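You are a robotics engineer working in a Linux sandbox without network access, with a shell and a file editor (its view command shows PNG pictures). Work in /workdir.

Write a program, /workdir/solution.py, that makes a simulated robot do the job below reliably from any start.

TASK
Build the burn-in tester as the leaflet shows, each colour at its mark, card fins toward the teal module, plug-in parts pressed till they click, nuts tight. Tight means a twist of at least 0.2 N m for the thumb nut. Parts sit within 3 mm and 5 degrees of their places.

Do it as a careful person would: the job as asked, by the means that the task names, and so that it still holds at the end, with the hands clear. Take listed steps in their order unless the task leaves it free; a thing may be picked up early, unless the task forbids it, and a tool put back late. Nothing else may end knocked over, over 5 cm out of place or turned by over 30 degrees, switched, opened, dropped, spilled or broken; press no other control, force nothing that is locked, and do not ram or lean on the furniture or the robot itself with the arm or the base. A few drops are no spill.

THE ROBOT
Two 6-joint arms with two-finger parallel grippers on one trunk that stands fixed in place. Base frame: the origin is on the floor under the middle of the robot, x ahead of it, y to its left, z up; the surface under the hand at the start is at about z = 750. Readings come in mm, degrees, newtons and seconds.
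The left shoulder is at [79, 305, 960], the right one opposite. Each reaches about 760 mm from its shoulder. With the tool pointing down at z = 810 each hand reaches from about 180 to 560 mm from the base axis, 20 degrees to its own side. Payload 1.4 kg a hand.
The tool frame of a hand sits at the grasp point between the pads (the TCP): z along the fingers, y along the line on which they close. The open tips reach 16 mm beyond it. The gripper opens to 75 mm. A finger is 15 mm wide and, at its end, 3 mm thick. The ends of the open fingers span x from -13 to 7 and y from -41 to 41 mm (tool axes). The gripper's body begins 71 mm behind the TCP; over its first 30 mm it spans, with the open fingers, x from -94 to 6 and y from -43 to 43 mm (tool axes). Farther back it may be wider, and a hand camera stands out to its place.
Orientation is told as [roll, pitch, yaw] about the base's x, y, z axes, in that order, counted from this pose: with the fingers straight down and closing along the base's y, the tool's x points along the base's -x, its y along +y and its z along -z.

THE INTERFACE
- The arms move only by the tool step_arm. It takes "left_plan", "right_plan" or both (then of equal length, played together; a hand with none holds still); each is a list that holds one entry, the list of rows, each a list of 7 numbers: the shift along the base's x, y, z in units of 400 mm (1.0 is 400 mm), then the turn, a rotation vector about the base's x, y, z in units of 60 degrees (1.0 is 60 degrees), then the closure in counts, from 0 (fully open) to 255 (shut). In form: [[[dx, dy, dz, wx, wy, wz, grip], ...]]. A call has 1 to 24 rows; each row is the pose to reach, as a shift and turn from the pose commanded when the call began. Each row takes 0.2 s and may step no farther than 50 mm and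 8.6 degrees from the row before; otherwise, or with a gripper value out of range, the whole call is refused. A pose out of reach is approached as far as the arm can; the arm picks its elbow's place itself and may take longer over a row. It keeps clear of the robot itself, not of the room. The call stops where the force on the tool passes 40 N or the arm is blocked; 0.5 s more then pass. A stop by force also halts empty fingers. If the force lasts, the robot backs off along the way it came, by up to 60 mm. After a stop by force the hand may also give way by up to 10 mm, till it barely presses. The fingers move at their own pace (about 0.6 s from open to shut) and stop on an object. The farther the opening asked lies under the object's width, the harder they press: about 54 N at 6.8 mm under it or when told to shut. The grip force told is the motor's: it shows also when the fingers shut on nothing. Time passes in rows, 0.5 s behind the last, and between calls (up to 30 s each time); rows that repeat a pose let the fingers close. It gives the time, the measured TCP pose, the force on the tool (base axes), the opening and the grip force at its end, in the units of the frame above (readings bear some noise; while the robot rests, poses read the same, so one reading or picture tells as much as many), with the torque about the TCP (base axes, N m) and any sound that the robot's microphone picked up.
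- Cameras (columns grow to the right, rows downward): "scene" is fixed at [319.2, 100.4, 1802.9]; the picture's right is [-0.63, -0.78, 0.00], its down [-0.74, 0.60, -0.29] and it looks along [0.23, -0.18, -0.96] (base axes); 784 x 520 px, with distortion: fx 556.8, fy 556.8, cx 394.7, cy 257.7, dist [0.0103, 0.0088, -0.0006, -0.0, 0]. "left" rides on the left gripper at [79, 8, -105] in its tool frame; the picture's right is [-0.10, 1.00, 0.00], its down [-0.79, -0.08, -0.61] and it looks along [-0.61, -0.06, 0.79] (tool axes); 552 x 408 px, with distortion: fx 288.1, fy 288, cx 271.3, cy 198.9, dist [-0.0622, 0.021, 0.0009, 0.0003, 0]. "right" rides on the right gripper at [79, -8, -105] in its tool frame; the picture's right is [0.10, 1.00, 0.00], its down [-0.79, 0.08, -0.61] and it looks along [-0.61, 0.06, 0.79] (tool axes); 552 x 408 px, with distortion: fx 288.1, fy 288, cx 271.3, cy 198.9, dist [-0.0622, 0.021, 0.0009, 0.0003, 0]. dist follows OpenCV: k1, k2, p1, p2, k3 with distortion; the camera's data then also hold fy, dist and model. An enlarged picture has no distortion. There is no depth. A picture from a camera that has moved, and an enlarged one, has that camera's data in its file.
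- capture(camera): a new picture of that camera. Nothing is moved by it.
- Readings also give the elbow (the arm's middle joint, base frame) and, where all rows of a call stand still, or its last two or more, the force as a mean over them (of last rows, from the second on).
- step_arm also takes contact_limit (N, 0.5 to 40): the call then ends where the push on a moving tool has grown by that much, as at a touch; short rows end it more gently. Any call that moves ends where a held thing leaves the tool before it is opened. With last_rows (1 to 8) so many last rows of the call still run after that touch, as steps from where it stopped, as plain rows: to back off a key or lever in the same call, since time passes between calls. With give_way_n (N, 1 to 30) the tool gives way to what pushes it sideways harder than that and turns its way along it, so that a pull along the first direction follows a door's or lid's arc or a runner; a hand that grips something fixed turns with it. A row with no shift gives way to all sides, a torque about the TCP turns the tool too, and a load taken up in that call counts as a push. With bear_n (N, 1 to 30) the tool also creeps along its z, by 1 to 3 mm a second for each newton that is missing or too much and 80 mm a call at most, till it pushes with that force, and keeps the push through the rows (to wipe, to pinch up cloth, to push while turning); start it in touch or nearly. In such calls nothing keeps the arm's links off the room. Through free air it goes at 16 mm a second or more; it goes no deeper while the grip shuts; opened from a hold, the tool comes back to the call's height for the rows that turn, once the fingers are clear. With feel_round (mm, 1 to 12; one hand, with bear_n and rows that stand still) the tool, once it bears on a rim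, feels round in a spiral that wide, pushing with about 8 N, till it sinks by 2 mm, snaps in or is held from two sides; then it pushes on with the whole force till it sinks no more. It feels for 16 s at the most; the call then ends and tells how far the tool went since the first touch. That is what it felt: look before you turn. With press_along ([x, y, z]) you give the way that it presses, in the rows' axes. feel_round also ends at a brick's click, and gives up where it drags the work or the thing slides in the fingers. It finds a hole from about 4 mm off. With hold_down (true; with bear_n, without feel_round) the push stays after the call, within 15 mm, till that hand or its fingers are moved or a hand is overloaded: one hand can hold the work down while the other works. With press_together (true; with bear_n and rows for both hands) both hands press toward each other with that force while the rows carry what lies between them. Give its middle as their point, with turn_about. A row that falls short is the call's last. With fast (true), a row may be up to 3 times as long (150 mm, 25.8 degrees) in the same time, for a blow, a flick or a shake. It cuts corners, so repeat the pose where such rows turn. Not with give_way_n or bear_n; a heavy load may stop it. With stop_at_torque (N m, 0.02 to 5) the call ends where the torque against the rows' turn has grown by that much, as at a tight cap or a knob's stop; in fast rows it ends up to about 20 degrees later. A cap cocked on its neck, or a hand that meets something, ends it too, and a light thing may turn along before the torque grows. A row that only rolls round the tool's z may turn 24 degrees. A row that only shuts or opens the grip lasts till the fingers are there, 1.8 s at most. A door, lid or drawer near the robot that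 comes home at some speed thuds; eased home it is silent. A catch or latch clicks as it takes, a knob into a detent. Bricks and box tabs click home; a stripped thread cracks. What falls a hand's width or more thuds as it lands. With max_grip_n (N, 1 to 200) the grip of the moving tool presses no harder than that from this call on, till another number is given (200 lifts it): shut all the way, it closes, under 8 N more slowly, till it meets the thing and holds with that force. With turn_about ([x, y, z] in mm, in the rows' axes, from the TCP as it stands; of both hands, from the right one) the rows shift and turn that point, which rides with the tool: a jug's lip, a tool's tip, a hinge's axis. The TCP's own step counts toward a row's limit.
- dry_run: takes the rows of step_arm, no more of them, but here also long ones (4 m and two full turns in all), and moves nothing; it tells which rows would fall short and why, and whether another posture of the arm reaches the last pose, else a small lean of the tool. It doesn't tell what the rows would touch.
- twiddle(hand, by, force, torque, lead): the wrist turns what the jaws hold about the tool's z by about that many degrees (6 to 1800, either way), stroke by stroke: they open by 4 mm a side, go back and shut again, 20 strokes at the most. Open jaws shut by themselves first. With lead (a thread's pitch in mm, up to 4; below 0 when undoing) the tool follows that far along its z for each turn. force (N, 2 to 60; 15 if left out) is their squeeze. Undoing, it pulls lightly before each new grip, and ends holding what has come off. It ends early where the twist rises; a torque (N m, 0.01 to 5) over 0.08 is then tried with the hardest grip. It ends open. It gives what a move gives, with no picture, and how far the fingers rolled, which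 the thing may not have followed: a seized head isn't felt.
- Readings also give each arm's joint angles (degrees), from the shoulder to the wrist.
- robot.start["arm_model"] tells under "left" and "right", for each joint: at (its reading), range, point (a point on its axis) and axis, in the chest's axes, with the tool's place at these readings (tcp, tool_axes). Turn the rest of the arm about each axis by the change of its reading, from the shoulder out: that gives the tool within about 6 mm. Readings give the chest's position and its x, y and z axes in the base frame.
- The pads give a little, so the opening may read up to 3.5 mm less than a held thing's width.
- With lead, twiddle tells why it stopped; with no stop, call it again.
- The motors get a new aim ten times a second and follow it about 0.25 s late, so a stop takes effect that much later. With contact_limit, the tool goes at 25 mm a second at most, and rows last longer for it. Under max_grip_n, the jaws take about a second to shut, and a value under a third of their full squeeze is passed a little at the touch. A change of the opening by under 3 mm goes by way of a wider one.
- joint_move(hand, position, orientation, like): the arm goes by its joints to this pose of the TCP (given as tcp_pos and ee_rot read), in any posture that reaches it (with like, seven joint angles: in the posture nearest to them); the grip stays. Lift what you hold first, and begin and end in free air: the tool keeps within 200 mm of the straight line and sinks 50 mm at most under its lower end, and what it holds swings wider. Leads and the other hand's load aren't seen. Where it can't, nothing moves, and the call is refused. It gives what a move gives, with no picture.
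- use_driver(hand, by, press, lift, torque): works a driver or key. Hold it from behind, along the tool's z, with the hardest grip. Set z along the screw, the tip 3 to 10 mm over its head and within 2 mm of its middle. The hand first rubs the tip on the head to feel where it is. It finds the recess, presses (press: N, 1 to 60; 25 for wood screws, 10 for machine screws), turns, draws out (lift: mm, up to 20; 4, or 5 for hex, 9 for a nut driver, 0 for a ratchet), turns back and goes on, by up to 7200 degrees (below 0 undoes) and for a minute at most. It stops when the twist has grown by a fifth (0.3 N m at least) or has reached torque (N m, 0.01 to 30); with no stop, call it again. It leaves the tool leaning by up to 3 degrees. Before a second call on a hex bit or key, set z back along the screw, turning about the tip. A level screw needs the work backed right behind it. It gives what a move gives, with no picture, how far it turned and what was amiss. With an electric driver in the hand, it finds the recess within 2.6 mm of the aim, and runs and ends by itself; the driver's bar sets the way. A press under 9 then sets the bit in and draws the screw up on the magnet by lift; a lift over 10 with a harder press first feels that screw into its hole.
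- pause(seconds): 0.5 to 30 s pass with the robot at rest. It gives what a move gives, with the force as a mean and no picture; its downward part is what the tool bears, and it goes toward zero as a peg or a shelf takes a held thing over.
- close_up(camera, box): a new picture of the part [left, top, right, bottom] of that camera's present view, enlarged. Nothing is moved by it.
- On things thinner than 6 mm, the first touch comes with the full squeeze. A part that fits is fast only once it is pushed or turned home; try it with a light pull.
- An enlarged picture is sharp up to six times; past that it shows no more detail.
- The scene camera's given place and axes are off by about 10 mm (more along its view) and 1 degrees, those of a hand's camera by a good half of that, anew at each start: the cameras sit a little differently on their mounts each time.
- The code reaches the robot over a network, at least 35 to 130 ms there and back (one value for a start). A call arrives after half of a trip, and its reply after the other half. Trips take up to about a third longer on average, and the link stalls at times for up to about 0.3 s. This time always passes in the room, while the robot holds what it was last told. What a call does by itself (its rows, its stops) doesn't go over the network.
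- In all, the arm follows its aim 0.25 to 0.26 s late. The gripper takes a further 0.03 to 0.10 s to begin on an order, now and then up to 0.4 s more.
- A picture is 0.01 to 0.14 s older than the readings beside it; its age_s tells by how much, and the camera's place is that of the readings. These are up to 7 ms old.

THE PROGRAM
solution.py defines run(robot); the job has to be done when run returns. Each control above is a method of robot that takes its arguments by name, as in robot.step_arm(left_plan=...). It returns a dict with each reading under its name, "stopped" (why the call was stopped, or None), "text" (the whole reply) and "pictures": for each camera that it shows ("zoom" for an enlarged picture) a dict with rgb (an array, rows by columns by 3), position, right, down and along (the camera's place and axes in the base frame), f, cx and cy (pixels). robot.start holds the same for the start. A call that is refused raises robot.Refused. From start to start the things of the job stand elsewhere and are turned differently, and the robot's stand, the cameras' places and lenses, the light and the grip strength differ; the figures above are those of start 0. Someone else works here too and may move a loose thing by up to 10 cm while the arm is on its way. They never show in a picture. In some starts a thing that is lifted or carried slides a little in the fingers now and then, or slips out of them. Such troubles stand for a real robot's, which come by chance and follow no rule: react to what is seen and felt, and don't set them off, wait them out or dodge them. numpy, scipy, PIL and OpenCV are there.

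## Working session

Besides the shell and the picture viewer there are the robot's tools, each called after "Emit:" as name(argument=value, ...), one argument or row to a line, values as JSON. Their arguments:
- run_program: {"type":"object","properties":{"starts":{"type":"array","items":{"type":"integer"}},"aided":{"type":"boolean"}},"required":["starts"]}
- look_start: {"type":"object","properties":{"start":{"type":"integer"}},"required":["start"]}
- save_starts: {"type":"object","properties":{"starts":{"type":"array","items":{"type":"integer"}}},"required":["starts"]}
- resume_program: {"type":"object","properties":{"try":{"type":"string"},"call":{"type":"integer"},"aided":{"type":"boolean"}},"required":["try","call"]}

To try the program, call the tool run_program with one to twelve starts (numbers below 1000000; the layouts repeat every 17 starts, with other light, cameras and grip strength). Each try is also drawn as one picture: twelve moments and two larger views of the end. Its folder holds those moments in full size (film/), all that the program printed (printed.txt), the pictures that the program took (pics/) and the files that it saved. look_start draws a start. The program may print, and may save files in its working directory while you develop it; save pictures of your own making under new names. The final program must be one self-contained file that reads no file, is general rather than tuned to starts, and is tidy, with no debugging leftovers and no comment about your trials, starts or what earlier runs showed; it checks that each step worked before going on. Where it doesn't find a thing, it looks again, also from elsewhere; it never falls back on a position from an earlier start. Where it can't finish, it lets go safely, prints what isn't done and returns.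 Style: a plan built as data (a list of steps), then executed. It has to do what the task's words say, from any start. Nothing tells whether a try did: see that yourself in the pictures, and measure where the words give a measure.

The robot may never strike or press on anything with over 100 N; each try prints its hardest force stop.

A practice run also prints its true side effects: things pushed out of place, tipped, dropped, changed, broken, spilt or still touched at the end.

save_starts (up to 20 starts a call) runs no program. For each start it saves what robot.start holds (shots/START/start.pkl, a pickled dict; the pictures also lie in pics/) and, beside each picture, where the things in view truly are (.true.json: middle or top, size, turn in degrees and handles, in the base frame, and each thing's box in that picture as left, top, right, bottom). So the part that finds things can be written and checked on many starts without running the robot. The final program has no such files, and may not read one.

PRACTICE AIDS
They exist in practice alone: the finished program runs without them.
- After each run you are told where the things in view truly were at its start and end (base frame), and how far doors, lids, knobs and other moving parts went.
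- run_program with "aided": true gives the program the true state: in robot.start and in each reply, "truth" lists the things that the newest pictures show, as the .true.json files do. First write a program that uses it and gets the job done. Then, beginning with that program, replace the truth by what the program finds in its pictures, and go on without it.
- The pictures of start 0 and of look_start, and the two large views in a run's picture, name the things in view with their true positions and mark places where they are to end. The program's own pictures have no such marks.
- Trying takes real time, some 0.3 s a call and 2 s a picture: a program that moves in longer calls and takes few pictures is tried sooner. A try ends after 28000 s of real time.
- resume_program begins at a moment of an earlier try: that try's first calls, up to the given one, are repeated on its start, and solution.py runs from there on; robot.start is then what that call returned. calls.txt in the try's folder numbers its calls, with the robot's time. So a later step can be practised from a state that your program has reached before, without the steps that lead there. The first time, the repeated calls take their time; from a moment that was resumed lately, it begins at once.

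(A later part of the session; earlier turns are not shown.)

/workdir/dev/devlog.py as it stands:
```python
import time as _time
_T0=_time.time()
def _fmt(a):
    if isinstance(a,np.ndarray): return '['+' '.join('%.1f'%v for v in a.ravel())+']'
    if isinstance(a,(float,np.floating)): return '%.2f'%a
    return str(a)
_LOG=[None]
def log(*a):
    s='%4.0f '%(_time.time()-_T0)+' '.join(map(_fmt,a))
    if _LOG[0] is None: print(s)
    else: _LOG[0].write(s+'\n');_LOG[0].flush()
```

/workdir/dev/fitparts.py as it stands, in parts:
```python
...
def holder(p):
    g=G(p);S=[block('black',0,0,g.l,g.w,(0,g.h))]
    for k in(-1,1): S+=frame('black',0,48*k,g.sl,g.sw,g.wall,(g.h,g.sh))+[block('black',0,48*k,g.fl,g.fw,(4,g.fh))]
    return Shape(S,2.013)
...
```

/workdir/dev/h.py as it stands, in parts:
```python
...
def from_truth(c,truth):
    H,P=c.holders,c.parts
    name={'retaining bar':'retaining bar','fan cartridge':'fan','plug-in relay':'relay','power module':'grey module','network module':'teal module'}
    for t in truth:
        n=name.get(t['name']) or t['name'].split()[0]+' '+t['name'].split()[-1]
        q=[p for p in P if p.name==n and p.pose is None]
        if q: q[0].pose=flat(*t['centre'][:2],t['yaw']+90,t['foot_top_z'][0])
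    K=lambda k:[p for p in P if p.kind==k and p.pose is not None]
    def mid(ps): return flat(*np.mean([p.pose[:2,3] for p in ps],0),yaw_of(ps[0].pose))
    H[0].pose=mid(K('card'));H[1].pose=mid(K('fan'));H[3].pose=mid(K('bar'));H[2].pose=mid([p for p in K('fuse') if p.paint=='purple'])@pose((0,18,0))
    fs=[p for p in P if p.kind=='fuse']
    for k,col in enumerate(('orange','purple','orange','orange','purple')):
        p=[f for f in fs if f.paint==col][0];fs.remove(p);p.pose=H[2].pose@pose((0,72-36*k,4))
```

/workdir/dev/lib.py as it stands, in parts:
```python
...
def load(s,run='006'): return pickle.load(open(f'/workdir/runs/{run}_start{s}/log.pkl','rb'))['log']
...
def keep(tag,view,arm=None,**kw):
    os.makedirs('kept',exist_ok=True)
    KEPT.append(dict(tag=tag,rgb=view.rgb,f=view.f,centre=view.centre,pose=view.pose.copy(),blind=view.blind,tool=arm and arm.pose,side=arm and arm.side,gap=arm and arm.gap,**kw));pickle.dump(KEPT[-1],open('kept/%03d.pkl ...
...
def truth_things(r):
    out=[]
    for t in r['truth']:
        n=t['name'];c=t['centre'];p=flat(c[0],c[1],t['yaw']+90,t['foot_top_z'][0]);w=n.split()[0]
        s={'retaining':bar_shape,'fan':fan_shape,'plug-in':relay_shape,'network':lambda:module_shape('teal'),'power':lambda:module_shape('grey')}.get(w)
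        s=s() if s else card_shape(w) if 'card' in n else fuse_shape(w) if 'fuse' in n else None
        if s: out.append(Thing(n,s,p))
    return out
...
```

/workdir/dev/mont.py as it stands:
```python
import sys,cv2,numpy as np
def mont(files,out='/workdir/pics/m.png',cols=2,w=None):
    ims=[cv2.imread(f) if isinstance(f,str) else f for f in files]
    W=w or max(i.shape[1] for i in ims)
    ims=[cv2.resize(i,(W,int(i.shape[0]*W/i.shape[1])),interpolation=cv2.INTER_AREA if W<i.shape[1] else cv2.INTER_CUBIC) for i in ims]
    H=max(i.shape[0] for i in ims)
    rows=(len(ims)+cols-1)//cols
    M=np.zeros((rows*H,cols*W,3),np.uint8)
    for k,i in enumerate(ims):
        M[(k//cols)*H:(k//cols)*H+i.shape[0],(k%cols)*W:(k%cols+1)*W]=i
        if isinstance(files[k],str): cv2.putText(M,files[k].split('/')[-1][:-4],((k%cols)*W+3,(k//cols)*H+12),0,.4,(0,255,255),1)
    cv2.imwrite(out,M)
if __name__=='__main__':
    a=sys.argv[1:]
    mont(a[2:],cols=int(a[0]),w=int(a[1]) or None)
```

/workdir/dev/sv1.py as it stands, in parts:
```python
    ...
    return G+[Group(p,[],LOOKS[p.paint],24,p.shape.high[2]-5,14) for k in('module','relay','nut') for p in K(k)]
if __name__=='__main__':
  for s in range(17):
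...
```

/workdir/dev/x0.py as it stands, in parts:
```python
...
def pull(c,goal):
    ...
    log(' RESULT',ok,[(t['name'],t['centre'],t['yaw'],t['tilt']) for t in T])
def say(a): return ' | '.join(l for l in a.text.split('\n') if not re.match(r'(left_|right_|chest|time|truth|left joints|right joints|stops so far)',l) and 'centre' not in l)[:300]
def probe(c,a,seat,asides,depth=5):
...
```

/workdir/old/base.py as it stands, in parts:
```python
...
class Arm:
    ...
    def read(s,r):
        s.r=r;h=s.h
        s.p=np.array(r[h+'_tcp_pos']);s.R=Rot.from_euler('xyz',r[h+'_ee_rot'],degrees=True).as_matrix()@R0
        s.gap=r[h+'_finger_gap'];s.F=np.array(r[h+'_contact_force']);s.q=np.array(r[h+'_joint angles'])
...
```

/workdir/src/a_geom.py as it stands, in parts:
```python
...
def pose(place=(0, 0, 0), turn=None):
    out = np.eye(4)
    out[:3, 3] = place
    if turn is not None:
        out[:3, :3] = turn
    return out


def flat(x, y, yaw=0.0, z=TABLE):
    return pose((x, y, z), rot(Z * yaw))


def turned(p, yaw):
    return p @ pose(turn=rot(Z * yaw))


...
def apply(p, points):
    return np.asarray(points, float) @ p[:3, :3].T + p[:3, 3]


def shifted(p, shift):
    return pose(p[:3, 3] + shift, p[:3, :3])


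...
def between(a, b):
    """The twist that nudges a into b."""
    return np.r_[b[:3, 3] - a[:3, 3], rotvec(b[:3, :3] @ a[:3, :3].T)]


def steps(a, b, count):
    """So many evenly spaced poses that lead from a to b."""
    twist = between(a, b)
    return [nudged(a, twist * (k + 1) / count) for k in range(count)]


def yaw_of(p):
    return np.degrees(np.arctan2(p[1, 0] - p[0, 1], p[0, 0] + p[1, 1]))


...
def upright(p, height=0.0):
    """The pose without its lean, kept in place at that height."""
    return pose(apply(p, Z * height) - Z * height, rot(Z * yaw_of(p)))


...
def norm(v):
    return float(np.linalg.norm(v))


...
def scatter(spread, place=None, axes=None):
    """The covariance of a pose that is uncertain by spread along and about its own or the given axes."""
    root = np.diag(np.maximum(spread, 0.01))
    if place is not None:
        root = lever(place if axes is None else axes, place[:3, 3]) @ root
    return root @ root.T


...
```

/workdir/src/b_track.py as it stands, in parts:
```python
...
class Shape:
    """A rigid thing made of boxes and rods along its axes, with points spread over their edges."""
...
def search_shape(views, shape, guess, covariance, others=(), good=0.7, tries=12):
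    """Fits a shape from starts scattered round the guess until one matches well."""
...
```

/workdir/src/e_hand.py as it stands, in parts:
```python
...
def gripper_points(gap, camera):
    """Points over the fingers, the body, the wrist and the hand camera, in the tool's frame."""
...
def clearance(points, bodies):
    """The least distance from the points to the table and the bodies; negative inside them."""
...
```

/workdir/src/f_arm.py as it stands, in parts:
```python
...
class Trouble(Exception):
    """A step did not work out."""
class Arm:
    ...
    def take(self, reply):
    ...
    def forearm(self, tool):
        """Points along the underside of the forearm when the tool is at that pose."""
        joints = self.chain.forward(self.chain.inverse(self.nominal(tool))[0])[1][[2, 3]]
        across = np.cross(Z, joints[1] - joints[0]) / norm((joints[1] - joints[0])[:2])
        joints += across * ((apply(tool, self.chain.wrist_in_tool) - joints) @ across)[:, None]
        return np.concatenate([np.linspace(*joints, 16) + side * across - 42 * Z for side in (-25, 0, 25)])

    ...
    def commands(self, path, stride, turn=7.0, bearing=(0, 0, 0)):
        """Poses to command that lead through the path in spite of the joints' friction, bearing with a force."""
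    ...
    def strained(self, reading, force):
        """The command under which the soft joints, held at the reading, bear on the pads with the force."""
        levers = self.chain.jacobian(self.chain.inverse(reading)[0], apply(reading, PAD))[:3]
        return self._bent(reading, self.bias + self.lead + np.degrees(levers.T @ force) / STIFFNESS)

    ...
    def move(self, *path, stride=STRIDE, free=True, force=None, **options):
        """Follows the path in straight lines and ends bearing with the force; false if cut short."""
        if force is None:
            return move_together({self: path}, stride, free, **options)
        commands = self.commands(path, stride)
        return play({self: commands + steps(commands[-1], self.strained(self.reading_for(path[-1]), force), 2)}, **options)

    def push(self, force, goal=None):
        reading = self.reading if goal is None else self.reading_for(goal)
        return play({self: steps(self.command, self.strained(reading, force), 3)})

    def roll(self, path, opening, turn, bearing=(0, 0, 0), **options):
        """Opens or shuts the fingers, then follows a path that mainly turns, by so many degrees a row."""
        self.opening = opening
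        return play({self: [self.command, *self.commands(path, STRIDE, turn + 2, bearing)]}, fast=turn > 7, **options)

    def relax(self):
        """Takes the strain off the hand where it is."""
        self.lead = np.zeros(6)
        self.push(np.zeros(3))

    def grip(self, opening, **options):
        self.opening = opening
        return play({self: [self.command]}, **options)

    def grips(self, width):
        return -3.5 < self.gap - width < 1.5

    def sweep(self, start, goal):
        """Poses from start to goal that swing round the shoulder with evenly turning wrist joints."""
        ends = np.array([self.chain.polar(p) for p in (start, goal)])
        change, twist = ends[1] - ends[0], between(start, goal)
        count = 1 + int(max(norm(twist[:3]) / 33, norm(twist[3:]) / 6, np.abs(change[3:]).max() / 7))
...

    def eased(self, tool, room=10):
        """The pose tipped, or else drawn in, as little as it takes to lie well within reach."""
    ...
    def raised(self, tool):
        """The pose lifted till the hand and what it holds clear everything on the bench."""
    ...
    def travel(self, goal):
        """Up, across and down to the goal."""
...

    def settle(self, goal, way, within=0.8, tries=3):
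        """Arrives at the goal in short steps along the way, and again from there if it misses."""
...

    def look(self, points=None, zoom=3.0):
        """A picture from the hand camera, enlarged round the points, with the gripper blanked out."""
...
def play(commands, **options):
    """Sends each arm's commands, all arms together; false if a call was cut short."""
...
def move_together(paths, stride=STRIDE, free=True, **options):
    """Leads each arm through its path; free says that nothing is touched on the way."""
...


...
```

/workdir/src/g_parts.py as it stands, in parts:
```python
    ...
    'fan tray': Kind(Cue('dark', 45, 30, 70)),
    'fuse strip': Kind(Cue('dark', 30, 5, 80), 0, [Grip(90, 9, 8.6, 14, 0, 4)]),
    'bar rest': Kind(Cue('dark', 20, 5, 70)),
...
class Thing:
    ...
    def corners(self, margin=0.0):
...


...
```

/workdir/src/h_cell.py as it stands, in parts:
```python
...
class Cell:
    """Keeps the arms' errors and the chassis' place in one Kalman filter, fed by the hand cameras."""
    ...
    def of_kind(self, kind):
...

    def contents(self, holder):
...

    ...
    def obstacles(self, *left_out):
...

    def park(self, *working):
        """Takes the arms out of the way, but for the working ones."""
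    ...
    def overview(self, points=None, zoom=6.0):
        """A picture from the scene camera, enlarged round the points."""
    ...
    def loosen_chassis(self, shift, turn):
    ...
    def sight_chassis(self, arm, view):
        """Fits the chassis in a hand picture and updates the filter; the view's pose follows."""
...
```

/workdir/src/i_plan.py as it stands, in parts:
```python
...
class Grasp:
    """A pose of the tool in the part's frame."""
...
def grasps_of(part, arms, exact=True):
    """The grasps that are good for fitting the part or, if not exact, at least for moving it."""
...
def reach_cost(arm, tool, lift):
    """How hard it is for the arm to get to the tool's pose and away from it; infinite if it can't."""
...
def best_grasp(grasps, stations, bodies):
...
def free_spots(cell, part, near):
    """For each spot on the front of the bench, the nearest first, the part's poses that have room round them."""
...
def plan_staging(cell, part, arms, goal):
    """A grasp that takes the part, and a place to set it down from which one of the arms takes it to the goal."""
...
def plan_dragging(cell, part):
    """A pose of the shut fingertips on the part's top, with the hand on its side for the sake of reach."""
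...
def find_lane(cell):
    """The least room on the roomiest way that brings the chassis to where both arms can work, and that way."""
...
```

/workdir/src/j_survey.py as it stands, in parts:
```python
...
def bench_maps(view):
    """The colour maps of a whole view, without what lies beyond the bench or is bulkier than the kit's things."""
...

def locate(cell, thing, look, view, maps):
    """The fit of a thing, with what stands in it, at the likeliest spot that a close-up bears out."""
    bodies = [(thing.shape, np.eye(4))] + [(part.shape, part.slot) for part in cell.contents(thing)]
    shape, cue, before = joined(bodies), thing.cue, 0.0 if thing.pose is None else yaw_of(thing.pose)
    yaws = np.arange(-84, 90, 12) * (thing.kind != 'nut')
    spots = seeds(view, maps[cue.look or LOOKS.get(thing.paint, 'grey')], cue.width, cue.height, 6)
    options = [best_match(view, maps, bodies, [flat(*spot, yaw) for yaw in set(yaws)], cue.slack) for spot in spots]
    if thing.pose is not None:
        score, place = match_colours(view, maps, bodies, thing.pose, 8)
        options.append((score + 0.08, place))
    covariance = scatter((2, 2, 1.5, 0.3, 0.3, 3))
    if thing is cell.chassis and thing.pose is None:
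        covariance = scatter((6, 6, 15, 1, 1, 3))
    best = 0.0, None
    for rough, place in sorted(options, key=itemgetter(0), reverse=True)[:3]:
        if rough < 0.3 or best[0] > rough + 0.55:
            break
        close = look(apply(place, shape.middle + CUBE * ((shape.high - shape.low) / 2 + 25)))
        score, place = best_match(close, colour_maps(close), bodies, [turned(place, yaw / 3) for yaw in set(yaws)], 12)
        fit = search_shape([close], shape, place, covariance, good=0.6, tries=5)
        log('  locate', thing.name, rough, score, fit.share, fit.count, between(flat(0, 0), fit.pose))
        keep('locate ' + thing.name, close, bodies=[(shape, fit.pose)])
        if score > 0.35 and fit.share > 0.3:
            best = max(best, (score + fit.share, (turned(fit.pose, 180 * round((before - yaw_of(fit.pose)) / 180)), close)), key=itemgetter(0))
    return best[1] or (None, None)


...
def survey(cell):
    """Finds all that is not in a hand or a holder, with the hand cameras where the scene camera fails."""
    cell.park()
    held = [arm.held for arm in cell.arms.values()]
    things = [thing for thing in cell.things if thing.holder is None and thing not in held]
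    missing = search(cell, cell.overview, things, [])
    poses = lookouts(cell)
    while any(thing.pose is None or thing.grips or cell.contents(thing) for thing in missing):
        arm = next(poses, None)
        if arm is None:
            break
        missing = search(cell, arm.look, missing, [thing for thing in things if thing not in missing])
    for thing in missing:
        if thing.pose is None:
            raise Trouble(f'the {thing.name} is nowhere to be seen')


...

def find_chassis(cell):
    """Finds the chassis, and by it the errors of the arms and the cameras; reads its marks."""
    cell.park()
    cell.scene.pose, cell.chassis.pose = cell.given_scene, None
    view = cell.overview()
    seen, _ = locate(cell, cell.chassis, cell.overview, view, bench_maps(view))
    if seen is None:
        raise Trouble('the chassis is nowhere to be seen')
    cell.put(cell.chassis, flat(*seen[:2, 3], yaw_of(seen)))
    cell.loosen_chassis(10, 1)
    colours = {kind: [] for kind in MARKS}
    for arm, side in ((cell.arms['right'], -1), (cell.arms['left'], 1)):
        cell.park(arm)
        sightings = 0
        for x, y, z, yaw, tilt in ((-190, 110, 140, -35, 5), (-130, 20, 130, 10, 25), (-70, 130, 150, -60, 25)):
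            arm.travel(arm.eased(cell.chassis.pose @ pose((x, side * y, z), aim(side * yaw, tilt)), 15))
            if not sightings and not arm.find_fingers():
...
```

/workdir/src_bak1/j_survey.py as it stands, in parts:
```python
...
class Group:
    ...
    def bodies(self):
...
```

```bash
cd /workdir; python - <<'E'
f='/workdir/src/j_survey.py';s=open(f).read()
s=s.replace('''def locate(cell, thing, look, view, maps):
    """The fit of a thing, with what stands in it, at the likeliest spot that a close-up bears out."""''','''def locate(cell, thing, look, view, maps, spread=(2, 2, 1.5, 0.3, 0.3, 3)):
    """The pose of a thing, with what stands in it, at the likeliest spot that a close-up bears out; and that close-up."""''')
s=s.replace('''    covariance = scatter((2, 2, 1.5, 0.3, 0.3, 3))
    if thing is cell.chassis and thing.pose is None:
        covariance = scatter((6, 6, 15, 1, 1, 3))
''','').replace('search_shape([close], shape, place, covariance, good','search_shape([close], shape, place, scatter(spread), good')
a=s.index('def find_chassis');b=s.index("    cell.put(cell.chassis, flat(*seen[:2, 3]")
s=s[:a]+'''def spot_chassis(cell):
    """The chassis' pose by the scene camera, as far as that camera's place is known."""
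    cell.park()
    view = cell.overview()
    seen = locate(cell, cell.chassis, cell.overview, view, bench_maps(view), (6, 6, 12, 0.8, 0.8, 3))[0]
    if seen is None:
        raise Trouble('the chassis is nowhere to be seen')
    return seen


def find_chassis(cell):
    """Finds the chassis, and by it the errors of the arms and the cameras; reads its marks."""
    seen = spot_chassis(cell)
'''+s[b:]
a=s.rindex("    cell.park()\n    seen, _")
s=s[:a]+'''    again = spot_chassis(cell)
    if norm(between(seen, again)[:2]) > 6:
        raise Trouble('the chassis has moved')
    cell.scene.pose = cell.chassis.pose @ inv(again) @ cell.scene.pose
    log('chassis', between(flat(0, 0), cell.chassis.pose), between(cell.given_scene, cell.scene.pose))
'''
open(f,'w').write(s)
E
cat > src/k_skills.py <<'E'


# ---------------------------------------------------------------- taking and moving things

RESTING = (4, 4, 1.2, 0.4, 0.4, 3)


def inspect(cell, arm, thing):
    """Measures a resting thing with the hand camera; its holder and its neighbours there follow."""
    lean = 2.0 if thing.kind in ('card', 'fuse') else 0.0
    for margin, doubt in ((16, 1), (45, 3)):
        view = arm.look(thing.corners(margin))
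        covariance = scatter(np.multiply(RESTING, (doubt, doubt, 1, 1, 1, doubt))) + scatter((0, 0, 0, lean, lean / 2, 0), thing.pose)
        fit = search_shape([view], thing.shape, thing.pose, covariance, cell.bodies(thing))
        log('inspect', thing.name, arm.side, fit.share, fit.count, between(thing.pose, fit.pose))
        keep('inspect ' + thing.name, view, arm, bodies=[(thing.shape, fit.pose)], guess=thing.pose, others=cell.bodies(thing))
        if fit.share > 0.45:
            place = upright(fit.pose, thing.grips[0].height)
            if thing.holder:
                cell.put(thing.holder, shifted(thing.holder.pose, place[:3, 3] - thing.pose[:3, 3]))
            cell.put(thing, place)
            return
    raise Trouble(f'the {thing.name} is not where it was')


def approach(cell, thing, grasp):
    """Brings the hand before the thing and measures it from there."""
    arm = grasp.arm
    cell.park(arm)
    arm.opening = grasp.opening
    arm.travel(thing.pose @ grasp.pose @ pose(-Z * STANDOFF))
    before = thing.pose
    inspect(cell, arm, thing)
    if norm(between(before, thing.pose) * (1, 1, 0, 0, 0, 1)) > 12:
        raise Trouble(f'the {thing.name} has moved')


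def take_hold(cell, thing, grasp):
    arm = grasp.arm
    approach(cell, thing, grasp)
    goal = thing.pose @ grasp.pose
    for back in (30, 20):
        arm.move(goal @ pose(-Z * (back + 10)), goal @ pose(-Z * back), stride=12)
    arm.move(goal, stride=7)
    log(' at', between(goal, arm.pose))
    if norm(between(goal, arm.pose)[:3]) > 1.5:
        arm.settle(goal, 8 * goal[:3, 2], 1.5, 2)
    arm.grip(0, max_grip_n=200)
    log(' gripped', between(goal, arm.pose), arm.gap)
    if not arm.grips(grasp.width):
        raise Trouble(f'the fingers missed the {thing.name}')


def withdraw(arm, opening):
    """Opens the fingers and draws the hand back along them."""
    arm.grip(min(OPEN, opening))
    arm.move(arm.pose @ pose(-Z * 20), arm.eased(arm.pose @ pose(-Z * STANDOFF), 5), stride=14)


def pick(cell, part, grasp):
    """Takes the part and lifts it clear."""
    arm = grasp.arm
    take_hold(cell, part, grasp)
    slide = (apply(inv(arm.pose) @ part.pose @ grasp.pose, PAD) - PAD) * (1, 0, 1)
    arm.held, arm.grasp = part, grasp
    arm.in_hand = arm.gripped = shifted(inv(grasp.pose), slide)
    part.pose, part.holder = None, None
    arm.move(shifted(arm.pose, Z * 28), stride=7, free=False)
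    check_held(arm)


def check_held(arm):
    if not arm.grips(arm.grasp.width):
        raise Trouble(f'the {arm.held.name} slipped out of the fingers')


def measure_held(cell, arm, view):
    """Finds how the part lies in the hand: as it was gripped, or else as it has slid."""
    part, pads = arm.held, arm.pose @ pose(PAD)
    guess = arm.pose @ arm.gripped
    fit = search_shape([view], part.shape, guess, scatter((1.5, 0.3, 1.5, 0.6, 0.6, 0.6), guess, pads), cell.bodies(), 0.8, 4)
    log(' in hand', fit.share, fit.count, between(arm.gripped, inv(arm.pose) @ fit.pose))
    if fit.share < 0.85:
        slid = search_shape([view], part.shape, guess, scatter((4, 0.3, 4, 0.6, 6, 0.6), guess, pads), cell.bodies(), 0.85, 8)
        log('  loose', slid.share, slid.count, between(arm.gripped, inv(arm.pose) @ slid.pose))
        if slid.share > max(0.5, fit.share + 0.15):
            fit, arm.gripped = slid, inv(arm.pose) @ slid.pose
    if fit.share > 0.45:
        arm.in_hand = inv(arm.pose) @ fit.pose


def let_go(arm, spare):
    """Releases the part where it is."""
    part, part.pose = arm.held, arm.pose @ arm.in_hand
    arm.held = None
    withdraw(arm, arm.grasp.width + spare)


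def set_down(cell, arm, place):
    """Puts the part in the hand on the table."""
    part, grasp = arm.held, arm.grasp
    goal = place @ grasp.level
    arm.travel(shifted(goal, Z * 25))
    check_held(arm)
    arm.move(shifted(goal, Z * 8), shifted(goal, Z * 1), stride=5, free=False, force=-2 * Z)
    log(' set down', between(goal, arm.pose), arm.force, arm.gap)
    arm.relax()
    let_go(arm, grasp.opening - grasp.width)
    middle = apply(part.pose, Z * part.grips[0].height)
    part.pose = flat(*middle[:2], yaw_of(part.pose) * (part.kind != 'nut'))


def drag(cell, part, grasp):
    """Draws a part that is too far off to be gripped toward the shoulder, with the fingertips on its top."""
    arm = grasp.arm
    approach(cell, part, grasp)
    inward = np.r_[arm.chain.base - part.pose[:2, 3], 0]
    inward /= norm(inward)
    touch = shifted(part.pose @ grasp.pose, -2 * inward)
    arm.move(shifted(touch, Z * 10 + 20 * inward), shifted(touch, Z * 10), stride=10)
    arm.settle(shifted(touch, Z * 5), -Z * 5, 1.5, 2)
    log(' over', between(touch, arm.pose))
    arm.move(touch, stride=3, free=False, force=-3 * Z)
    log(' touch', between(touch, arm.pose), arm.force)
    play({arm: arm.commands([shifted(touch, 60 * inward)], 4, bearing=-3 * Z)})
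    log(' dragged', between(touch, arm.pose), arm.force)
    arm.move(shifted(arm.pose, Z * 15), stride=6, free=False)
    withdraw(arm, 0)
    cell.put(part, shifted(part.pose, 55 * inward))
    inspect(cell, arm, part)


def make_room(cell):
    """Slides the fuse strip aside, by no more than it takes, where it narrows the chassis' way too much."""
    strip = cell.of_kind('fuse strip')[0]
    start, least = strip.pose, find_lane(cell)[0]
    outward = Y * np.sign(start[1, 3] - cell.chassis.pose[1, 3])
    options = []
    for shift in range(10, 36, 5) if least < 4 else ():
        cell.put(strip, shifted(start, shift * outward))
        options.append((min(find_lane(cell)[0], 7) - shift / 100, shift))
    cell.put(strip, start)
    room, shift = max(options, default=(least, 0))
    log('lane', least, room, shift)
    stations = [Station(start), Station(shifted(start, shift * outward))]
    grasp = room > least + 2 and best_grasp(grasps_of(strip, cell.arms.values()), stations, cell.obstacles(strip, *cell.contents(strip)))[1]
    if grasp:
        take_hold(cell, strip, grasp)
        before = grasp.arm.pose
        grasp.arm.move(shifted(before, shift * outward), stride=5, free=False)
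        grasp.arm.relax()
        cell.put(strip, grasp.arm.pose @ inv(before) @ strip.pose)
        withdraw(grasp.arm, grasp.opening)


def haul(cell):
    """Takes the chassis by both posts and draws it along the lane."""
    chassis, holds = cell.chassis, {}
    for arm, (x, y) in zip((cell.arms['left'], cell.arms['right']), POSTS):
        tool = arm.eased(chassis.pose @ pose((x, y, 68), aim(-10 * np.sign(y), 30)), 12)
        holds[arm], arm.opening = inv(chassis.pose) @ tool, 40
        if norm(holds[arm][:2, 3] - (x, y)) > 1:
            raise Trouble('the chassis is out of reach')
        arm.travel(tool @ pose(-Z * 45))
    if not all([cell.sight_chassis(arm, arm.look()) for arm in holds]):
        raise Trouble('the chassis is not where it was')

    def lead(way, **options):
        return move_together({arm: [place @ hold for place in way] for arm, hold in holds.items()}, **options)

    def hands_off():
        return np.mean([between(chassis.pose @ hold, arm.pose)[:3] for arm, hold in holds.items()], axis=0) * (1, 1, 0)

    way = find_lane(cell)[1]
    lead([chassis.pose], stride=15)
    for arm in holds:
        arm.opening = 0
    lead([chassis.pose], free=False)
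    log('gaps', [arm.gap for arm in holds], hands_off())
    if not all(arm.grips(11) for arm in holds):
        raise Trouble('the fingers missed the posts')
    cell.loosen_chassis(6, 2)
    cell.put(chassis, way[-1])
    if lead(way, free=False):
        log('lag', hands_off(), [arm.force for arm in holds])
        lead(steps(way[-1], shifted(way[-1], -hands_off()), 3), free=False)
    play({arm: steps(arm.command, arm.strained(arm.reading, np.zeros(3)), 3) for arm in holds})
    cell.put(chassis, shifted(chassis.pose, hands_off()))
    for arm in holds:
        arm.opening = 40
    play({arm: [arm.command] for arm in holds})
    move_together({arm: [arm.pose @ pose(-Z * 45)] for arm in holds})
    if not all([cell.sight_chassis(arm, arm.look()) for arm in holds]):
        raise Trouble('the chassis did not follow')
    log('chassis', between(flat(0, 0), chassis.pose))


def draw_near(cell):
    """Brings the chassis to where both hands can work on it upright."""
    if cell.chassis.pose[0, 3] > WORK_X + 10:
        make_room(cell)
        haul(cell)
        survey(cell)
    if cell.chassis.pose[0, 3] > WORK_X + 10:
        raise Trouble('the chassis is still too far off')


def fetch(cell, kind, paint, seat):
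    """Gets a part for the seat into a hand that can fit it, by way of a nearer place if need be."""
    parts = [part for part in cell.of_kind(kind) if part.holder is not cell.chassis and paint in (None, part.paint)]
    arms = turning_arms(cell, seat) if kind == 'nut' else list(cell.arms.values())
    for _ in range(4):
        goal = Station(cell.chassis.pose @ seat, parts[0].entry + 25, 7)
        cost, grasp, part = min(((*best_grasp(grasps_of(part, arms), [Station(part.pose), goal], cell.obstacles(part)), part)
                                 for part in parts), key=itemgetter(0))
        if grasp:
            log('== ', part.name, grasp.arm.side, grasp.width, grasp.tilt, cost)
            pick(cell, part, grasp)
            return grasp.arm
        if kind in ('card', 'fuse'):
            break
        parts.sort(key=lambda part: min(norm(part.pose[:2, 3] - arm.chain.base) for arm in cell.arms.values()))
        grasp, place = plan_staging(cell, parts[0], arms, goal)
        if grasp:
            log('== stage', parts[0].name, grasp.arm.side, grasp.tilt, grasp.cant, between(flat(0, 0), place))
            pick(cell, parts[0], grasp)
            set_down(cell, grasp.arm, place)
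            continue
        grasp = plan_dragging(cell, parts[0])
        if not grasp:
            break
        log('== drag', parts[0].name, grasp.arm.side, grasp.cant)
        drag(cell, parts[0], grasp)
    raise Trouble(f'no hand can bring a {kind} to its seat')
E
cat > src/l_fit.py <<'E'


# ---------------------------------------------------------------- fitting parts

STROKE = 96  # the wrist turns a nut from this far on one side of its middle to as far on the other
LEAD = 0.66  # how far a nut comes down in one stroke
TIGHT = 0.35  # N m


def offset_from(cell, arm, seat):
    """The twist from its seat to the part in the hand, in the chassis' axes."""
    return between(seat, inv(cell.chassis.pose) @ arm.pose @ arm.in_hand)


def over_seat(cell, arm, seat, height):
    """The tool's pose with the part in the hand so high over its seat."""
    return shifted(cell.chassis.pose @ seat @ inv(arm.in_hand), Z * height)


def view_held(cell, arm, seat, zoom):
    """One picture that shows how the part lies in the hand and where its seat is."""
    check_held(arm)
    part, guess = arm.held, arm.pose @ arm.in_hand
    view = arm.look(np.r_[apply(guess, part.shape.corners), apply(cell.chassis.pose @ seat, CUBE * (45, 45, 5))], zoom)
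    measure_held(cell, arm, view)
    found = cell.sight_chassis(arm, view)
    keep('held ' + part.name, view, arm, bodies=[(part.shape, arm.pose @ arm.in_hand), cell.chassis.body], guess=guess, others=cell.bodies(cell.chassis))
    return found


def carry_over(cell, arm, seat):
    """Brings the part in the hand over its seat, with a look from afar first."""
    entry = arm.held.entry
    over = arm.raised(over_seat(cell, arm, seat, entry))
    arm.travel(arm.raised(shifted(over, -80 * over[:3, 2] * (1, 1, 0))))
    if not view_held(cell, arm, seat, 1.2):
        raise Trouble('the chassis is not where it was')
    arm.move(arm.raised(over_seat(cell, arm, seat, entry)), over_seat(cell, arm, seat, entry + 25), stride=25)


def likeliest(arm, missed):
    """Where a seat most likely is, given the offsets at which the part caught on its rim."""
    grid = np.mgrid[-4.8:4.9:0.4, -4.8:4.9:0.4, 0:1].reshape(3, -1).T
    depth = (arm.pose @ arm.camera)[:3, 2] * (1, 1, 0)
    chance = np.exp(-((grid ** 2).sum(1) - 0.55 * (grid @ depth / norm(depth)) ** 2) / 2.4)
    for miss in missed:
        chance *= 1 - 0.92 * np.exp(-(((grid - miss) ** 2).sum(1) / 1.1) ** 2)
    return grid[chance.argmax()]


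def seek(cell, arm, seat, enter):
    """Tries the likeliest places round the seat in turn, till enter tells that the part has gone in."""
    carry_over(cell, arm, seat)
    entry, missed = arm.held.entry, []
    while len(missed) < 12:
        arm.move(over_seat(cell, arm, seat, entry + 16), over_seat(cell, arm, seat, entry + 11), stride=10)
        view_held(cell, arm, seat, 2.2)
        wanted = likeliest(arm, missed)
        arm.settle(shifted(over_seat(cell, arm, seat, entry + 3), wanted), -Z * 6, 0.7)
        check_held(arm)
        aside = offset_from(cell, arm, seat)[:3] * (1, 1, 0)
        log(' settled', wanted, offset_from(cell, arm, seat))
        if enter(cell, arm, shifted(seat, aside)):
            log(' hops', len(missed))
            return
        missed.append(aside)
        arm.move(shifted(arm.pose, Z * (entry + 8 - offset_from(cell, arm, seat)[2])), stride=6, free=False)
    raise Trouble(f'the {arm.held.name} does not go in')


def lower(cell, arm, seat):
    """Lowers the part into its guides; false if it catches on their rim."""
    entry = arm.held.entry
    if entry > 10:
        arm.move(over_seat(cell, arm, seat, entry - 5), stride=3, free=False, force=-3 * Z)
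        log(' in', offset_from(cell, arm, seat), arm.force)
        if offset_from(cell, arm, seat)[2] > entry - 4.5:
            return False
    arm.move(over_seat(cell, arm, seat, 0), stride=3, free=False)
    log(' down', offset_from(cell, arm, seat), arm.force, arm.clicks)
    return True


def plug_in(cell, arm, seat):
    """Lowers the part and presses it harder and harder; true once it clicks."""
    clicks = arm.clicks
    if not lower(cell, arm, seat):
        return False
    start = arm.pose
    for force in (9, 15, 21):
        if arm.clicks > clicks or not arm.push(-Z * force, start):
            break
        log(' press', offset_from(cell, arm, seat), arm.force, arm.clicks - clicks)
    arm.relax()
    cell.loosen_chassis(1.0, 0.3)
    return arm.clicks > clicks


def lay_on(cell, arm, seat):
    """Lowers the bar over the studs; true once it lies on the posts."""
    if not lower(cell, arm, seat):
        return False
    arm.push(-Z * 4)
    arm.relax()
    log(' laid', offset_from(cell, arm, seat))
    return offset_from(cell, arm, seat)[2] < 4


def stroke(cell, arm, seat, height, count=10):
    """The tool's poses through one stroke that turns a nut on its stud clockwise."""
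    stud = cell.chassis.pose @ seat
    outward = stud[:2, 3] - arm.chain.base
    middle = np.degrees(np.arctan2(outward[1], outward[0]))
    nut = shifted(stud, Z * height)[:3, 3]
    hold = arm.in_hand[:3, 3] if arm.held else inv(Grasp(arm, KINDS['nut'].grips[0], 0, 0).pose)[:3, 3]
    return [pose(nut, aim(middle + yaw, 0)) @ pose(-hold) for yaw in np.linspace(STROKE, -STROKE, count + 1)]


def turning_arms(cell, seat):
    """The arms that can turn a nut on this stud, or else the one that comes nearest to it."""
    rooms = {arm: min(map(arm.room, stroke(cell, arm, seat, 15)[1:-1])) for arm in cell.arms.values()}
    return [arm for arm, room in rooms.items() if room >= min(25, max(rooms.values()))]


def start_thread(cell, arm, seat):
    """Turns the nut on the stud's end under a light push; true if it then withstands a pull."""
    entry = arm.held.entry
    path = stroke(cell, arm, seat, entry - 1, 24)
    arm.move(path[0], stride=3, free=False, force=-2 * Z)
    log(' on', offset_from(cell, arm, seat))
    arm.roll(path[1:], 0, 7, -3 * Z)
    arm.relax()
    low = offset_from(cell, arm, seat)[2]
    arm.push(4 * Z)
    rise = offset_from(cell, arm, seat)[2] - low
    log(' turned', low, rise, arm.gap)
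    arm.relax()
    check_held(arm)
    if rise < 4 and low < entry - 1:
        return True
    arm.move(shifted(arm.pose, Z * 12), stride=6, free=False)
    arm.roll(stroke(cell, arm, seat, entry + 12)[::-1], 0, 12)
    return False


def check_fitted(cell, arm, part):
    """Looks at the chassis and a part on it; gives how far the part is from its seat, or None if it is not seen."""
    view = arm.look(part.corners(30), 2.2)
    cell.sight_chassis(arm, view)
    fit = search_shape([view], part.shape, part.pose, scatter((0.5, 0.5, 2, 2, 2, 1)), cell.bodies(part))
    log(' SEATED', part.name, fit.share, between(part.pose, fit.pose))
    keep('seated ' + part.name, view, arm, bodies=[(part.shape, fit.pose), cell.chassis.body], guess=part.pose, others=cell.bodies(cell.chassis, part))
    return between(part.pose, fit.pose) if fit.share > 0.35 else None


def fit_part(cell, kind, index):
    """Puts a part of the kind, and of the colour of the mark there, into its seat."""
    seat = pose(SEATS[kind][index])
    if kind == 'card' and cell.marks['module'][0] == 'teal':
        seat = turned(seat, 180)
    arm = next((arm for arm in cell.arms.values() if arm.held), None)
    arm = arm or fetch(cell, kind, cell.marks[kind][index] if kind in cell.marks else None, seat)
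    part, goal = arm.held, seat
    if kind == 'nut':
        goal = turned(seat, yaw_of(inv(cell.chassis.pose) @ stroke(cell, arm, seat, 0)[0] @ arm.in_hand))
    seek(cell, arm, goal, {'bar': lay_on, 'nut': start_thread}.get(kind, plug_in))
    let_go(arm, 11 if kind in ('bar', 'nut') else 7)
    part.holder, part.slot = cell.chassis, seat
    cell.put(cell.chassis, cell.chassis.pose)
    if kind != 'nut':
        check_fitted(cell, arm, part)
    report(cell, part)


def tighten(cell, index):
    """Runs a nut that has caught its thread down, stroke by stroke, and tightens it."""
    seat = pose(SEATS['nut'][index])
    nut = min(cell.contents(cell.chassis), key=lambda part: norm(part.slot - seat))
    arm = min(turning_arms(cell, seat), key=lambda arm: norm(between(arm.pose, nut.pose)[:3]))
    cell.park(arm)
    arm.opening = 35
    above = stroke(cell, arm, seat, 45)
    if norm(between(arm.pose, above[-1])[:3]) > 30:
        arm.travel(above[0])
    arm.move(*arm.sweep(arm.pose, above[0]))
    if not cell.sight_chassis(arm, arm.look()):
        raise Trouble('the chassis is not where it was')
    arm.move(stroke(cell, arm, seat, 20)[0], stride=12)
    arm.settle(stroke(cell, arm, seat, 1)[0], -Z * 8, 1.2)
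    for count in range(16):
        path = stroke(cell, arm, seat, 0.5)
        free = arm.roll(path[1:], 0, 20, max_grip_n=14, stop_at_torque=0.2)
        log(' stroke', count, between(path[-1], arm.pose), arm.gap, arm.stopped)
        if not arm.grips(24.5):
            raise Trouble('the fingers missed the nut')
        if not free:
            break
        arm.roll(path[-2::-1], 35, 20)
    here = arm.pose
    arm.relax()
    arm.roll(stroke(cell, arm, seat, 0.5)[3:4], 35, 20) if False else None
    arm.grip(35, max_grip_n=200)
    arm.move(*arm.sweep(arm.pose, stroke(cell, arm, seat, 1)[3]), free=False)
    reply = cell.robot.twiddle(hand=arm.side, by=200, force=20, torque=TIGHT)
    arm.take(reply)
    arm.command, arm.opening = arm.reading, arm.gap
    log(' twiddle', say(arm))
    withdraw(arm, 40)
    cell.loosen_chassis(2, 1)
    check_fitted(cell, arm, nut)
E
cat > src/m_run.py <<'E'


# ---------------------------------------------------------------- the plan

ATTEMPTS = 5
Step = namedtuple('Step', 'title action arguments needs_survey', defaults=((), True))


def make_plan():
    plan = [Step('find the chassis and read its marks', find_chassis, (), False),
            Step('find the edges of the bench', measure_bench, (), False),
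            Step('find the parts', survey, (), False),
            Step('draw the chassis within reach', draw_near)]
    for kind, seats in SEATS.items():
        for index in reversed(range(len(seats))):
            name = f'{kind} {index + 1} of {len(seats)}'
            plan.append(Step('fit ' + name, fit_part, (kind, index)))
            if kind == 'nut':
                plan.append(Step('tighten ' + name, tighten, (index,)))
    return plan + [Step('take the hands away', Cell.park, (), False)]


def clear_hands(cell):
    """Takes both hands off the work; a part that is still gripped stays in its hand."""
    for arm in cell.arms.values():
        arm.relax()
        if arm.held and not arm.grips(arm.grasp.width):
            arm.held = None
        if arm.held:
            arm.move(shifted(arm.pose, Z * 30), stride=7, free=False)
        elif norm(between(arm.pose, PARKED[arm.side])[:3]) > 50:
            withdraw(arm, arm.opening or arm.gap + 10)


def carry_out(cell, step):
    """Does a step, and after trouble looks round and tries it again; true if it got done."""
    for attempt in range(ATTEMPTS):
        try:
            if attempt:
                clear_hands(cell)
                if step.needs_survey:
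                    survey(cell)
            step.action(cell, *step.arguments)
            return True
        except (Trouble, cell.robot.Refused) as trouble:
            print(f'{step.title}: {trouble}')
            log('TROUBLE', step.title, trouble)
    return False


def give_up(cell):
    """Lays down what a hand still holds and takes the hands away."""
    try:
        clear_hands(cell)
        for arm in cell.arms.values():
            if arm.held:
                places = (place for places in free_spots(cell, arm.held, arm.chain.base + (320, 0)) for place in places)
                place = next((place for place in places if arm.room(place @ arm.grasp.level) > 20), None)
                if place is not None:
                    set_down(cell, arm, place)
        cell.park()
    except (Trouble, cell.robot.Refused) as trouble:
        print(f'while taking the hands away: {trouble}')


def run(robot):
    cell, plan = Cell(robot), make_plan()
    for number, step in enumerate(plan):
        if not carry_out(cell, step):
            give_up(cell)
            print('Not done: ' + '; '.join(step.title for step in plan[number:]))
            return
    print('The tester is built.')
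E
sed -i '/if False else None/d; /^    here = arm.pose$/d' src/l_fit.py
cat >> dev/devlog.py <<'E'
def say(a):
    import re
    return ' | '.join(l for l in a.text.split('\n') if not re.match(r'(left_|right_|chest|time|truth|left joints|right joints|stops so far)',l) and 'centre' not in l)[:400]
def report(c,p):
    T=[t for t in getattr(c.robot,'truth',None) or [] if norm(np.array(t['centre'])-apply(p.pose,p.shape.middle))<22]
    log(' RESULT',[(t['name'],t['centre'],t['yaw'],t.get('tilt')) for t in T],apply(p.pose,p.shape.middle))
E
cat > dev/feas.py <<'E'
from lib import *
LAY=pickle.load(open('/workdir/dev/layouts.pkl','rb'))
def world(s):
    st=pickle.load(open(f'/workdir/shots/{s}/start.pkl','rb'))
    class R: start=st
    c=Cell(R);L=LAY[s];c.chassis.pose=L['chassis'];c.scene.pose=L['camera']
    name={'retaining bar':'bar','fan cartridge':'fan','plug-in relay':'relay','power module':'grey module','network module':'teal module'}
    for t in L['things']:
        n=name.get(t['name']) or t['name'].split()[0]+' '+t['name'].split()[-1]
        q=[p for p in c.things if p.name==n and p.pose is None]
        if q: q[0].pose=flat(*t['centre'][:2],t['yaw']+90,t['foot_top_z'][0])
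    for p,n in zip(c.of_kind('nut'),L['nuts']): p.pose=flat(*n[:2])
    K=lambda k:[p for p in c.of_kind(k) if p.pose is not None]
    def mid(ps): return flat(*np.mean([p.pose[:2,3] for p in ps],0),yaw_of(ps[0].pose))
    H=c.things[1:5];P=[mid(K('card')),mid(K('fan')),mid([p for p in K('fuse') if p.paint=='purple'])@pose((0,18,0)),mid(K('bar'))]
    for p in c.of_kind('card'): p.slot=pose((0,64-32*('green','orange','red','white','yellow').index(p.paint),4))
    for p,k in zip(c.of_kind('fuse'),(1,0,2,4,3)): p.slot=pose((0,72-36*k,4))
    for h,p in zip(H,P): c.put(h,p)
    c.front=260 if s==0 else 213;c.walls=[(Shape([box('grey',(0,1000),(-300,0),(0,500))],100),flat(0,-535 if s==0 else -585))]
    return c
def simulate(s):
    c=world(s);out=[];t=time.time();room,way=find_lane(c);out.append('lane %d -> y%d'%(room,way[-1][1,3]));c.put(c.chassis,way[-1]);A=list(c.arms.values())
    f=lambda g:'%s%d/%d%s'%(g.arm.side[0],g.width,g.tilt,'c%d'%g.cant if g.cant else '')
    for kind,seats in SEATS.items():
      for i in reversed(range(len(seats))):
        seat=pose(seats[i]);parts=[p for p in c.of_kind(kind) if p.holder is not c.chassis and(kind not in c.marks or p.paint==c.marks[kind][i])];arms=turning_arms(c,seat) if kind=='nut' else A;o=kind[:2]+':'
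        for _ in range(4):
            goal=Station(c.chassis.pose@seat,parts[0].entry+25,7)
            cost,g,p=min(((*best_grasp(grasps_of(p,arms),[Station(p.pose),goal],c.obstacles(p)),p) for p in parts),key=itemgetter(0))
            if g: o+=f(g);break
            parts.sort(key=lambda part:min(norm(part.pose[:2,3]-arm.chain.base) for arm in A));p=parts[0]
            g,place=plan_staging(c,p,arms,goal)
            if g: o+='['+f(g)+']';p.pose=flat(*place[:2,3],yaw_of(place)*(kind!='nut'));p.holder=None;continue
            g=plan_dragging(c,p)
            if not g: o+='FAIL';break
            o+='{'+f(g)+'}';d=np.r_[g.arm.chain.base-p.pose[:2,3],0];p.pose=shifted(p.pose,55*d/norm(d))
        p.holder,p.slot=c.chassis,seat;c.put(c.chassis,c.chassis.pose)
        if kind not in('card','fuse','module') or '[' in o or 'F' in o or '{' in o: out.append(o)
    print(s,' '.join(out),'%.0fs'%(time.time()-t),flush=True)
if __name__=='__main__':
    for s in map(int,sys.argv[1:]): simulate(s)
E
cd dev; (python feas.py 0 2 4 6 8 10 12 14 16 > /tmp/a.txt 2>&1 & python feas.py 1 3 5 7 9 11 13 15 >/tmp/b.txt 2>&1; wait); cat /tmp/a.txt /tmp/b.txt
```

```text
0 lane 18 -> y-74 re:r28/12 re:r28/18 fa:l60/40 fa:l60/24 ba:[r23/0c-26]r22/0 nu:[r24/51]r24/0 nu:{r0/0c-60}[r24/51]l24/0 8s
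2 lane 3 -> y-19 re:r28/12 re:r28/24 fa:l60/35 fa:l15/54 ba:[r23/12c-20]r22/12 nu:[r24/40]r24/0 nu:[r24/51]l24/0 13s
4 lane 2 -> y-15 re:r28/12 re:r28/24 fa:l60/30 fa:l60/30 ba:[r23/12c-20]r22/12 nu:[r24/51]r24/0 nu:[r24/51]l24/0 9s
6 lane 33 -> y-42 re:r28/12 re:r28/24 fa:l60/40 fa:l60/51 ba:[r23/12c20]r22/0 nu:[r24/48]r24/0 nu:[r24/51]l24/0 7s
8 lane 25 -> y-74 re:r28/18 re:r28/24 fa:l60/40 fa:l60/35 ba:[r23/12c-20]r22/0 nu:[r24/40]r24/0 nu:[r24/51]l24/0 6s
10 lane 28 -> y-101 re:r28/12 re:r28/24 fa:l60/51 fa:[r60/66]r60/12 ba:[r23/12c20]r22/0 nu:[r24/44]r24/0 nu:[r24/44]r24/0 7s
12 lane 35 -> y-82 re:r28/12 re:r28/18 fa:l60/40 fa:l60/35 ba:[r23/12c20]r22/0 nu:[r24/40]r24/0 nu:[r24/48]r24/0 7s
14 lane 36 -> y-70 re:r28/12 re:r28/18 fa:l60/40 fa:l60/44 ba:[r23/0c-20]r22/0 nu:[r24/48]r24/0 nu:[r24/48]l24/0 7s
16 lane 24 -> y-69 re:r28/18 re:r28/24 fa:l60/35 fa:l60/44 ba:[r23/6c-26]r22/0 nu:[r24/40]r24/0 nu:[r24/48]l24/0 7s
1 lane 4 -> y-16 re:r28/12 re:r28/24 fa:l60/24 fa:l60/18 ba:[r23/12c-20]r22/12 nu:[r24/51]r24/0 nu:[r24/51]l24/0 10s
3 lane 26 -> y-70 re:r28/12 re:[r28/51]l28/12 fa:l60/40 fa:{l0/0c-50}l60/35 ba:[r23/12c20]r22/0 nu:[r24/44]r24/0 nu:{r0/0c-50}[r24/48]l24/0 11s
5 lane 21 -> y-48 re:r28/12 re:r28/18 fa:l60/30 fa:l60/35 ba:[r23/12c-20]r22/0 nu:[r24/51]r24/0 nu:{r0/0c-50}[r24/48]l24/0 10s
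7 lane 14 -> y-33 re:r28/12 re:r28/24 fa:l60/30 fa:l60/35 ba:[r23/24c-20]r22/12 nu:[r24/44]r24/0 nu:[r24/51]l24/0 10s
9 lane 28 -> y-69 re:r28/12 re:r28/24 fa:l60/40 fa:l60/40 ba:[r23/6c-26]r22/0 nu:[r24/48]r24/0 nu:[r24/48]l24/0 6s
11 lane -13 -> y-18 re:r28/12 re:r28/24 fa:l60/40 fa:l60/44 ba:[r23/0c-20]r22/12 nu:[r24/44]r24/0 nu:[r24/48]l24/0 11s
13 lane 30 -> y-88 re:r28/12 re:r28/18 fa:l60/44 fa:l60/35 ba:[r23/12c20]r22/0 nu:[r24/48]r24/0 nu:[r24/51]r24/0 6s
15 lane 25 -> y-85 re:r28/18 re:[r28/44]l28/12 fa:l60/40 fa:l60/35 ba:[r23/0c-20]r22/0 nu:[r24/44]r24/0 nu:[r24/48]r24/0 8s
```

```bash
cd /workdir
cd dev; cat > t1.py <<'E'
from feas import *
for s,kind in((3,'fan'),(10,'fan'),(5,'nut'),(3,'nut')):
    c=world(s);c.put(c.chassis,find_lane(c)[1][-1]);A=list(c.arms.values())
    for p in c.of_kind(kind):
        print(s,between(flat(0,0),p.pose),[round(norm(p.pose[:2,3]-a.chain.base)) for a in A])
        n=0
        for g in sorted(grasps_of(p,A,False),key=lambda g:g.cost):
            t=p.pose@g.pose
            if reach_cost(g.arm,t,25)<np.inf:
                P=gripper_points(g.opening,g.arm.camera);B=c.obstacles(p);tips=P[:,2]>-12
                print('   ',g.arm.side,g.width,g.tilt,g.cant,'room %.0f tips %.1f body %.1f back %.1f fore %.1f'%(g.arm.room(t),clearance(apply(t,P[tips]),B),clearance(apply(t,P[~tips]),B),clearance(apply(t@pose(-Z*55),P),B),clearance(g.arm.forearm(t),B)));n+=1
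                if n>4: break
E
python t1.py
```

```text
3 [692.68 201.32   4.     0.     0.    -5.  ] [640, 807]
    left 60 40 0 room 17 tips 22.6 body 8.9 back 86.1 fore 230.4
    left 60 44 0 room 33 tips 22.6 body -0.6 back 83.6 fore 221.1
    left 60 48 0 room 49 tips 22.5 body -3.2 back 81.0 fore 210.8
    left 60 51 0 room 59 tips 22.5 body -3.6 back 17.9 fore 202.4
    left 60 54 0 room 70 tips 22.6 body -3.7 back 9.6 fore 193.5
3 [684.32 105.68   4.     0.     0.    -5.  ] [654, 745]
    left 60 44 0 room 17 tips 22.6 body -0.6 back 83.6 fore 221.8
    left 60 48 0 room 32 tips 22.5 body -3.2 back 81.0 fore 211.6
    left 60 51 0 room 43 tips 22.5 body -3.6 back 17.4 fore 203.2
    left 60 54 0 room 53 tips 22.6 body -3.7 back 8.3 fore 194.4
    left 60 58 0 room 65 tips 22.6 body -5.3 back 2.9 fore 181.7
10 [704.66  81.99   4.     0.     0.     1.  ] [681, 749]
    left 60 51 0 room 10 tips 22.5 body 5.0 back 16.3 fore 204.8
    left 60 54 0 room 20 tips 22.6 body 5.1 back 6.0 fore 196.0
    left 60 58 0 room 32 tips 22.6 body 3.9 back -5.1 fore 183.4
    left 60 62 0 room 43 tips 22.8 body 4.1 back -5.3 fore 170.0
    left 60 66 0 room 53 tips 22.9 body 5.1 back -3.7 fore 155.6
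10 [706.34 -13.99   4.     0.     0.     1.  ] [719, 707]
    right 60 62 0 room 13 tips 22.8 body 19.3 back 26.1 fore 170.8
    right 60 66 0 room 23 tips 22.9 body 8.3 back 20.9 fore 156.5
    left 60 70 0 room 14 tips 22.9 body -2.7 back 16.0 fore 142.5
    right 60 70 0 room 31 tips 22.9 body -2.5 back 15.8 fore 141.3
5 [ 751. -226.    0.    0.    0.    0.] [868, 695]
    right 24.5 54 0 room 17 tips 0.6 body -2.6 back 4.3 fore 150.0
    right 24.5 54 0 room 16 tips 0.6 body -2.6 back 4.3 fore 150.3
    right 24.5 58 0 room 28 tips 0.7 body -14.0 back -9.7 fore 137.2
    right 24.5 58 0 room 27 tips 0.7 body -14.0 back -8.7 fore 137.5
    right 24.5 58 0 room 14 tips 0.7 body -14.0 back 2.3 fore 140.8
5 [ 720. -128.    0.    0.    0.    0.] [787, 682]
    right 24.5 48 0 room 11 tips 0.5 body 12.7 back 37.3 fore 167.2
    right 24.5 51 0 room 16 tips 0.6 body 5.5 back 35.2 fore 160.1
    right 24.5 51 0 room 21 tips 0.6 body 5.5 back 17.1 fore 158.7
    right 24.5 51 0 room 15 tips 0.6 body -2.6 back 14.6 fore 160.2
    right 24.5 54 0 room 25 tips 0.6 body -2.6 back 29.8 fore 151.1
3 [ 769. -224.    0.    0.    0.    0.] [882, 713]
    right 24.5 58 0 room 10 tips 0.7 body -13.5 back 15.7 fore 137.2
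    right 24.5 58 0 room 9 tips 0.7 body -13.5 back -9.1 fore 137.4
    right 24.5 62 0 room 20 tips 0.9 body -24.8 back 1.1 fore 123.6
    right 24.5 62 0 room 19 tips 0.9 body -24.8 back -9.2 fore 123.8
    right 24.5 62 0 room 9 tips 0.9 body -24.8 back 1.1 fore 126.2
3 [ 709. -315.    0.    0.    0.    0.] [894, 649]
    right 24.5 40 0 room 14 tips 0.5 body 8.0 back 23.5 fore 187.0
    right 24.5 40 0 room 9 tips 0.5 body 6.8 back 22.6 fore 188.2
    right 24.5 40 0 room 10 tips 0.5 body 6.8 back 22.3 fore 187.9
    right 24.5 44 0 room 29 tips 0.5 body -1.0 back 20.3 fore 177.6
    right 24.5 44 0 room 23 tips 0.5 body -2.7 back 19.5 fore 179.0
```

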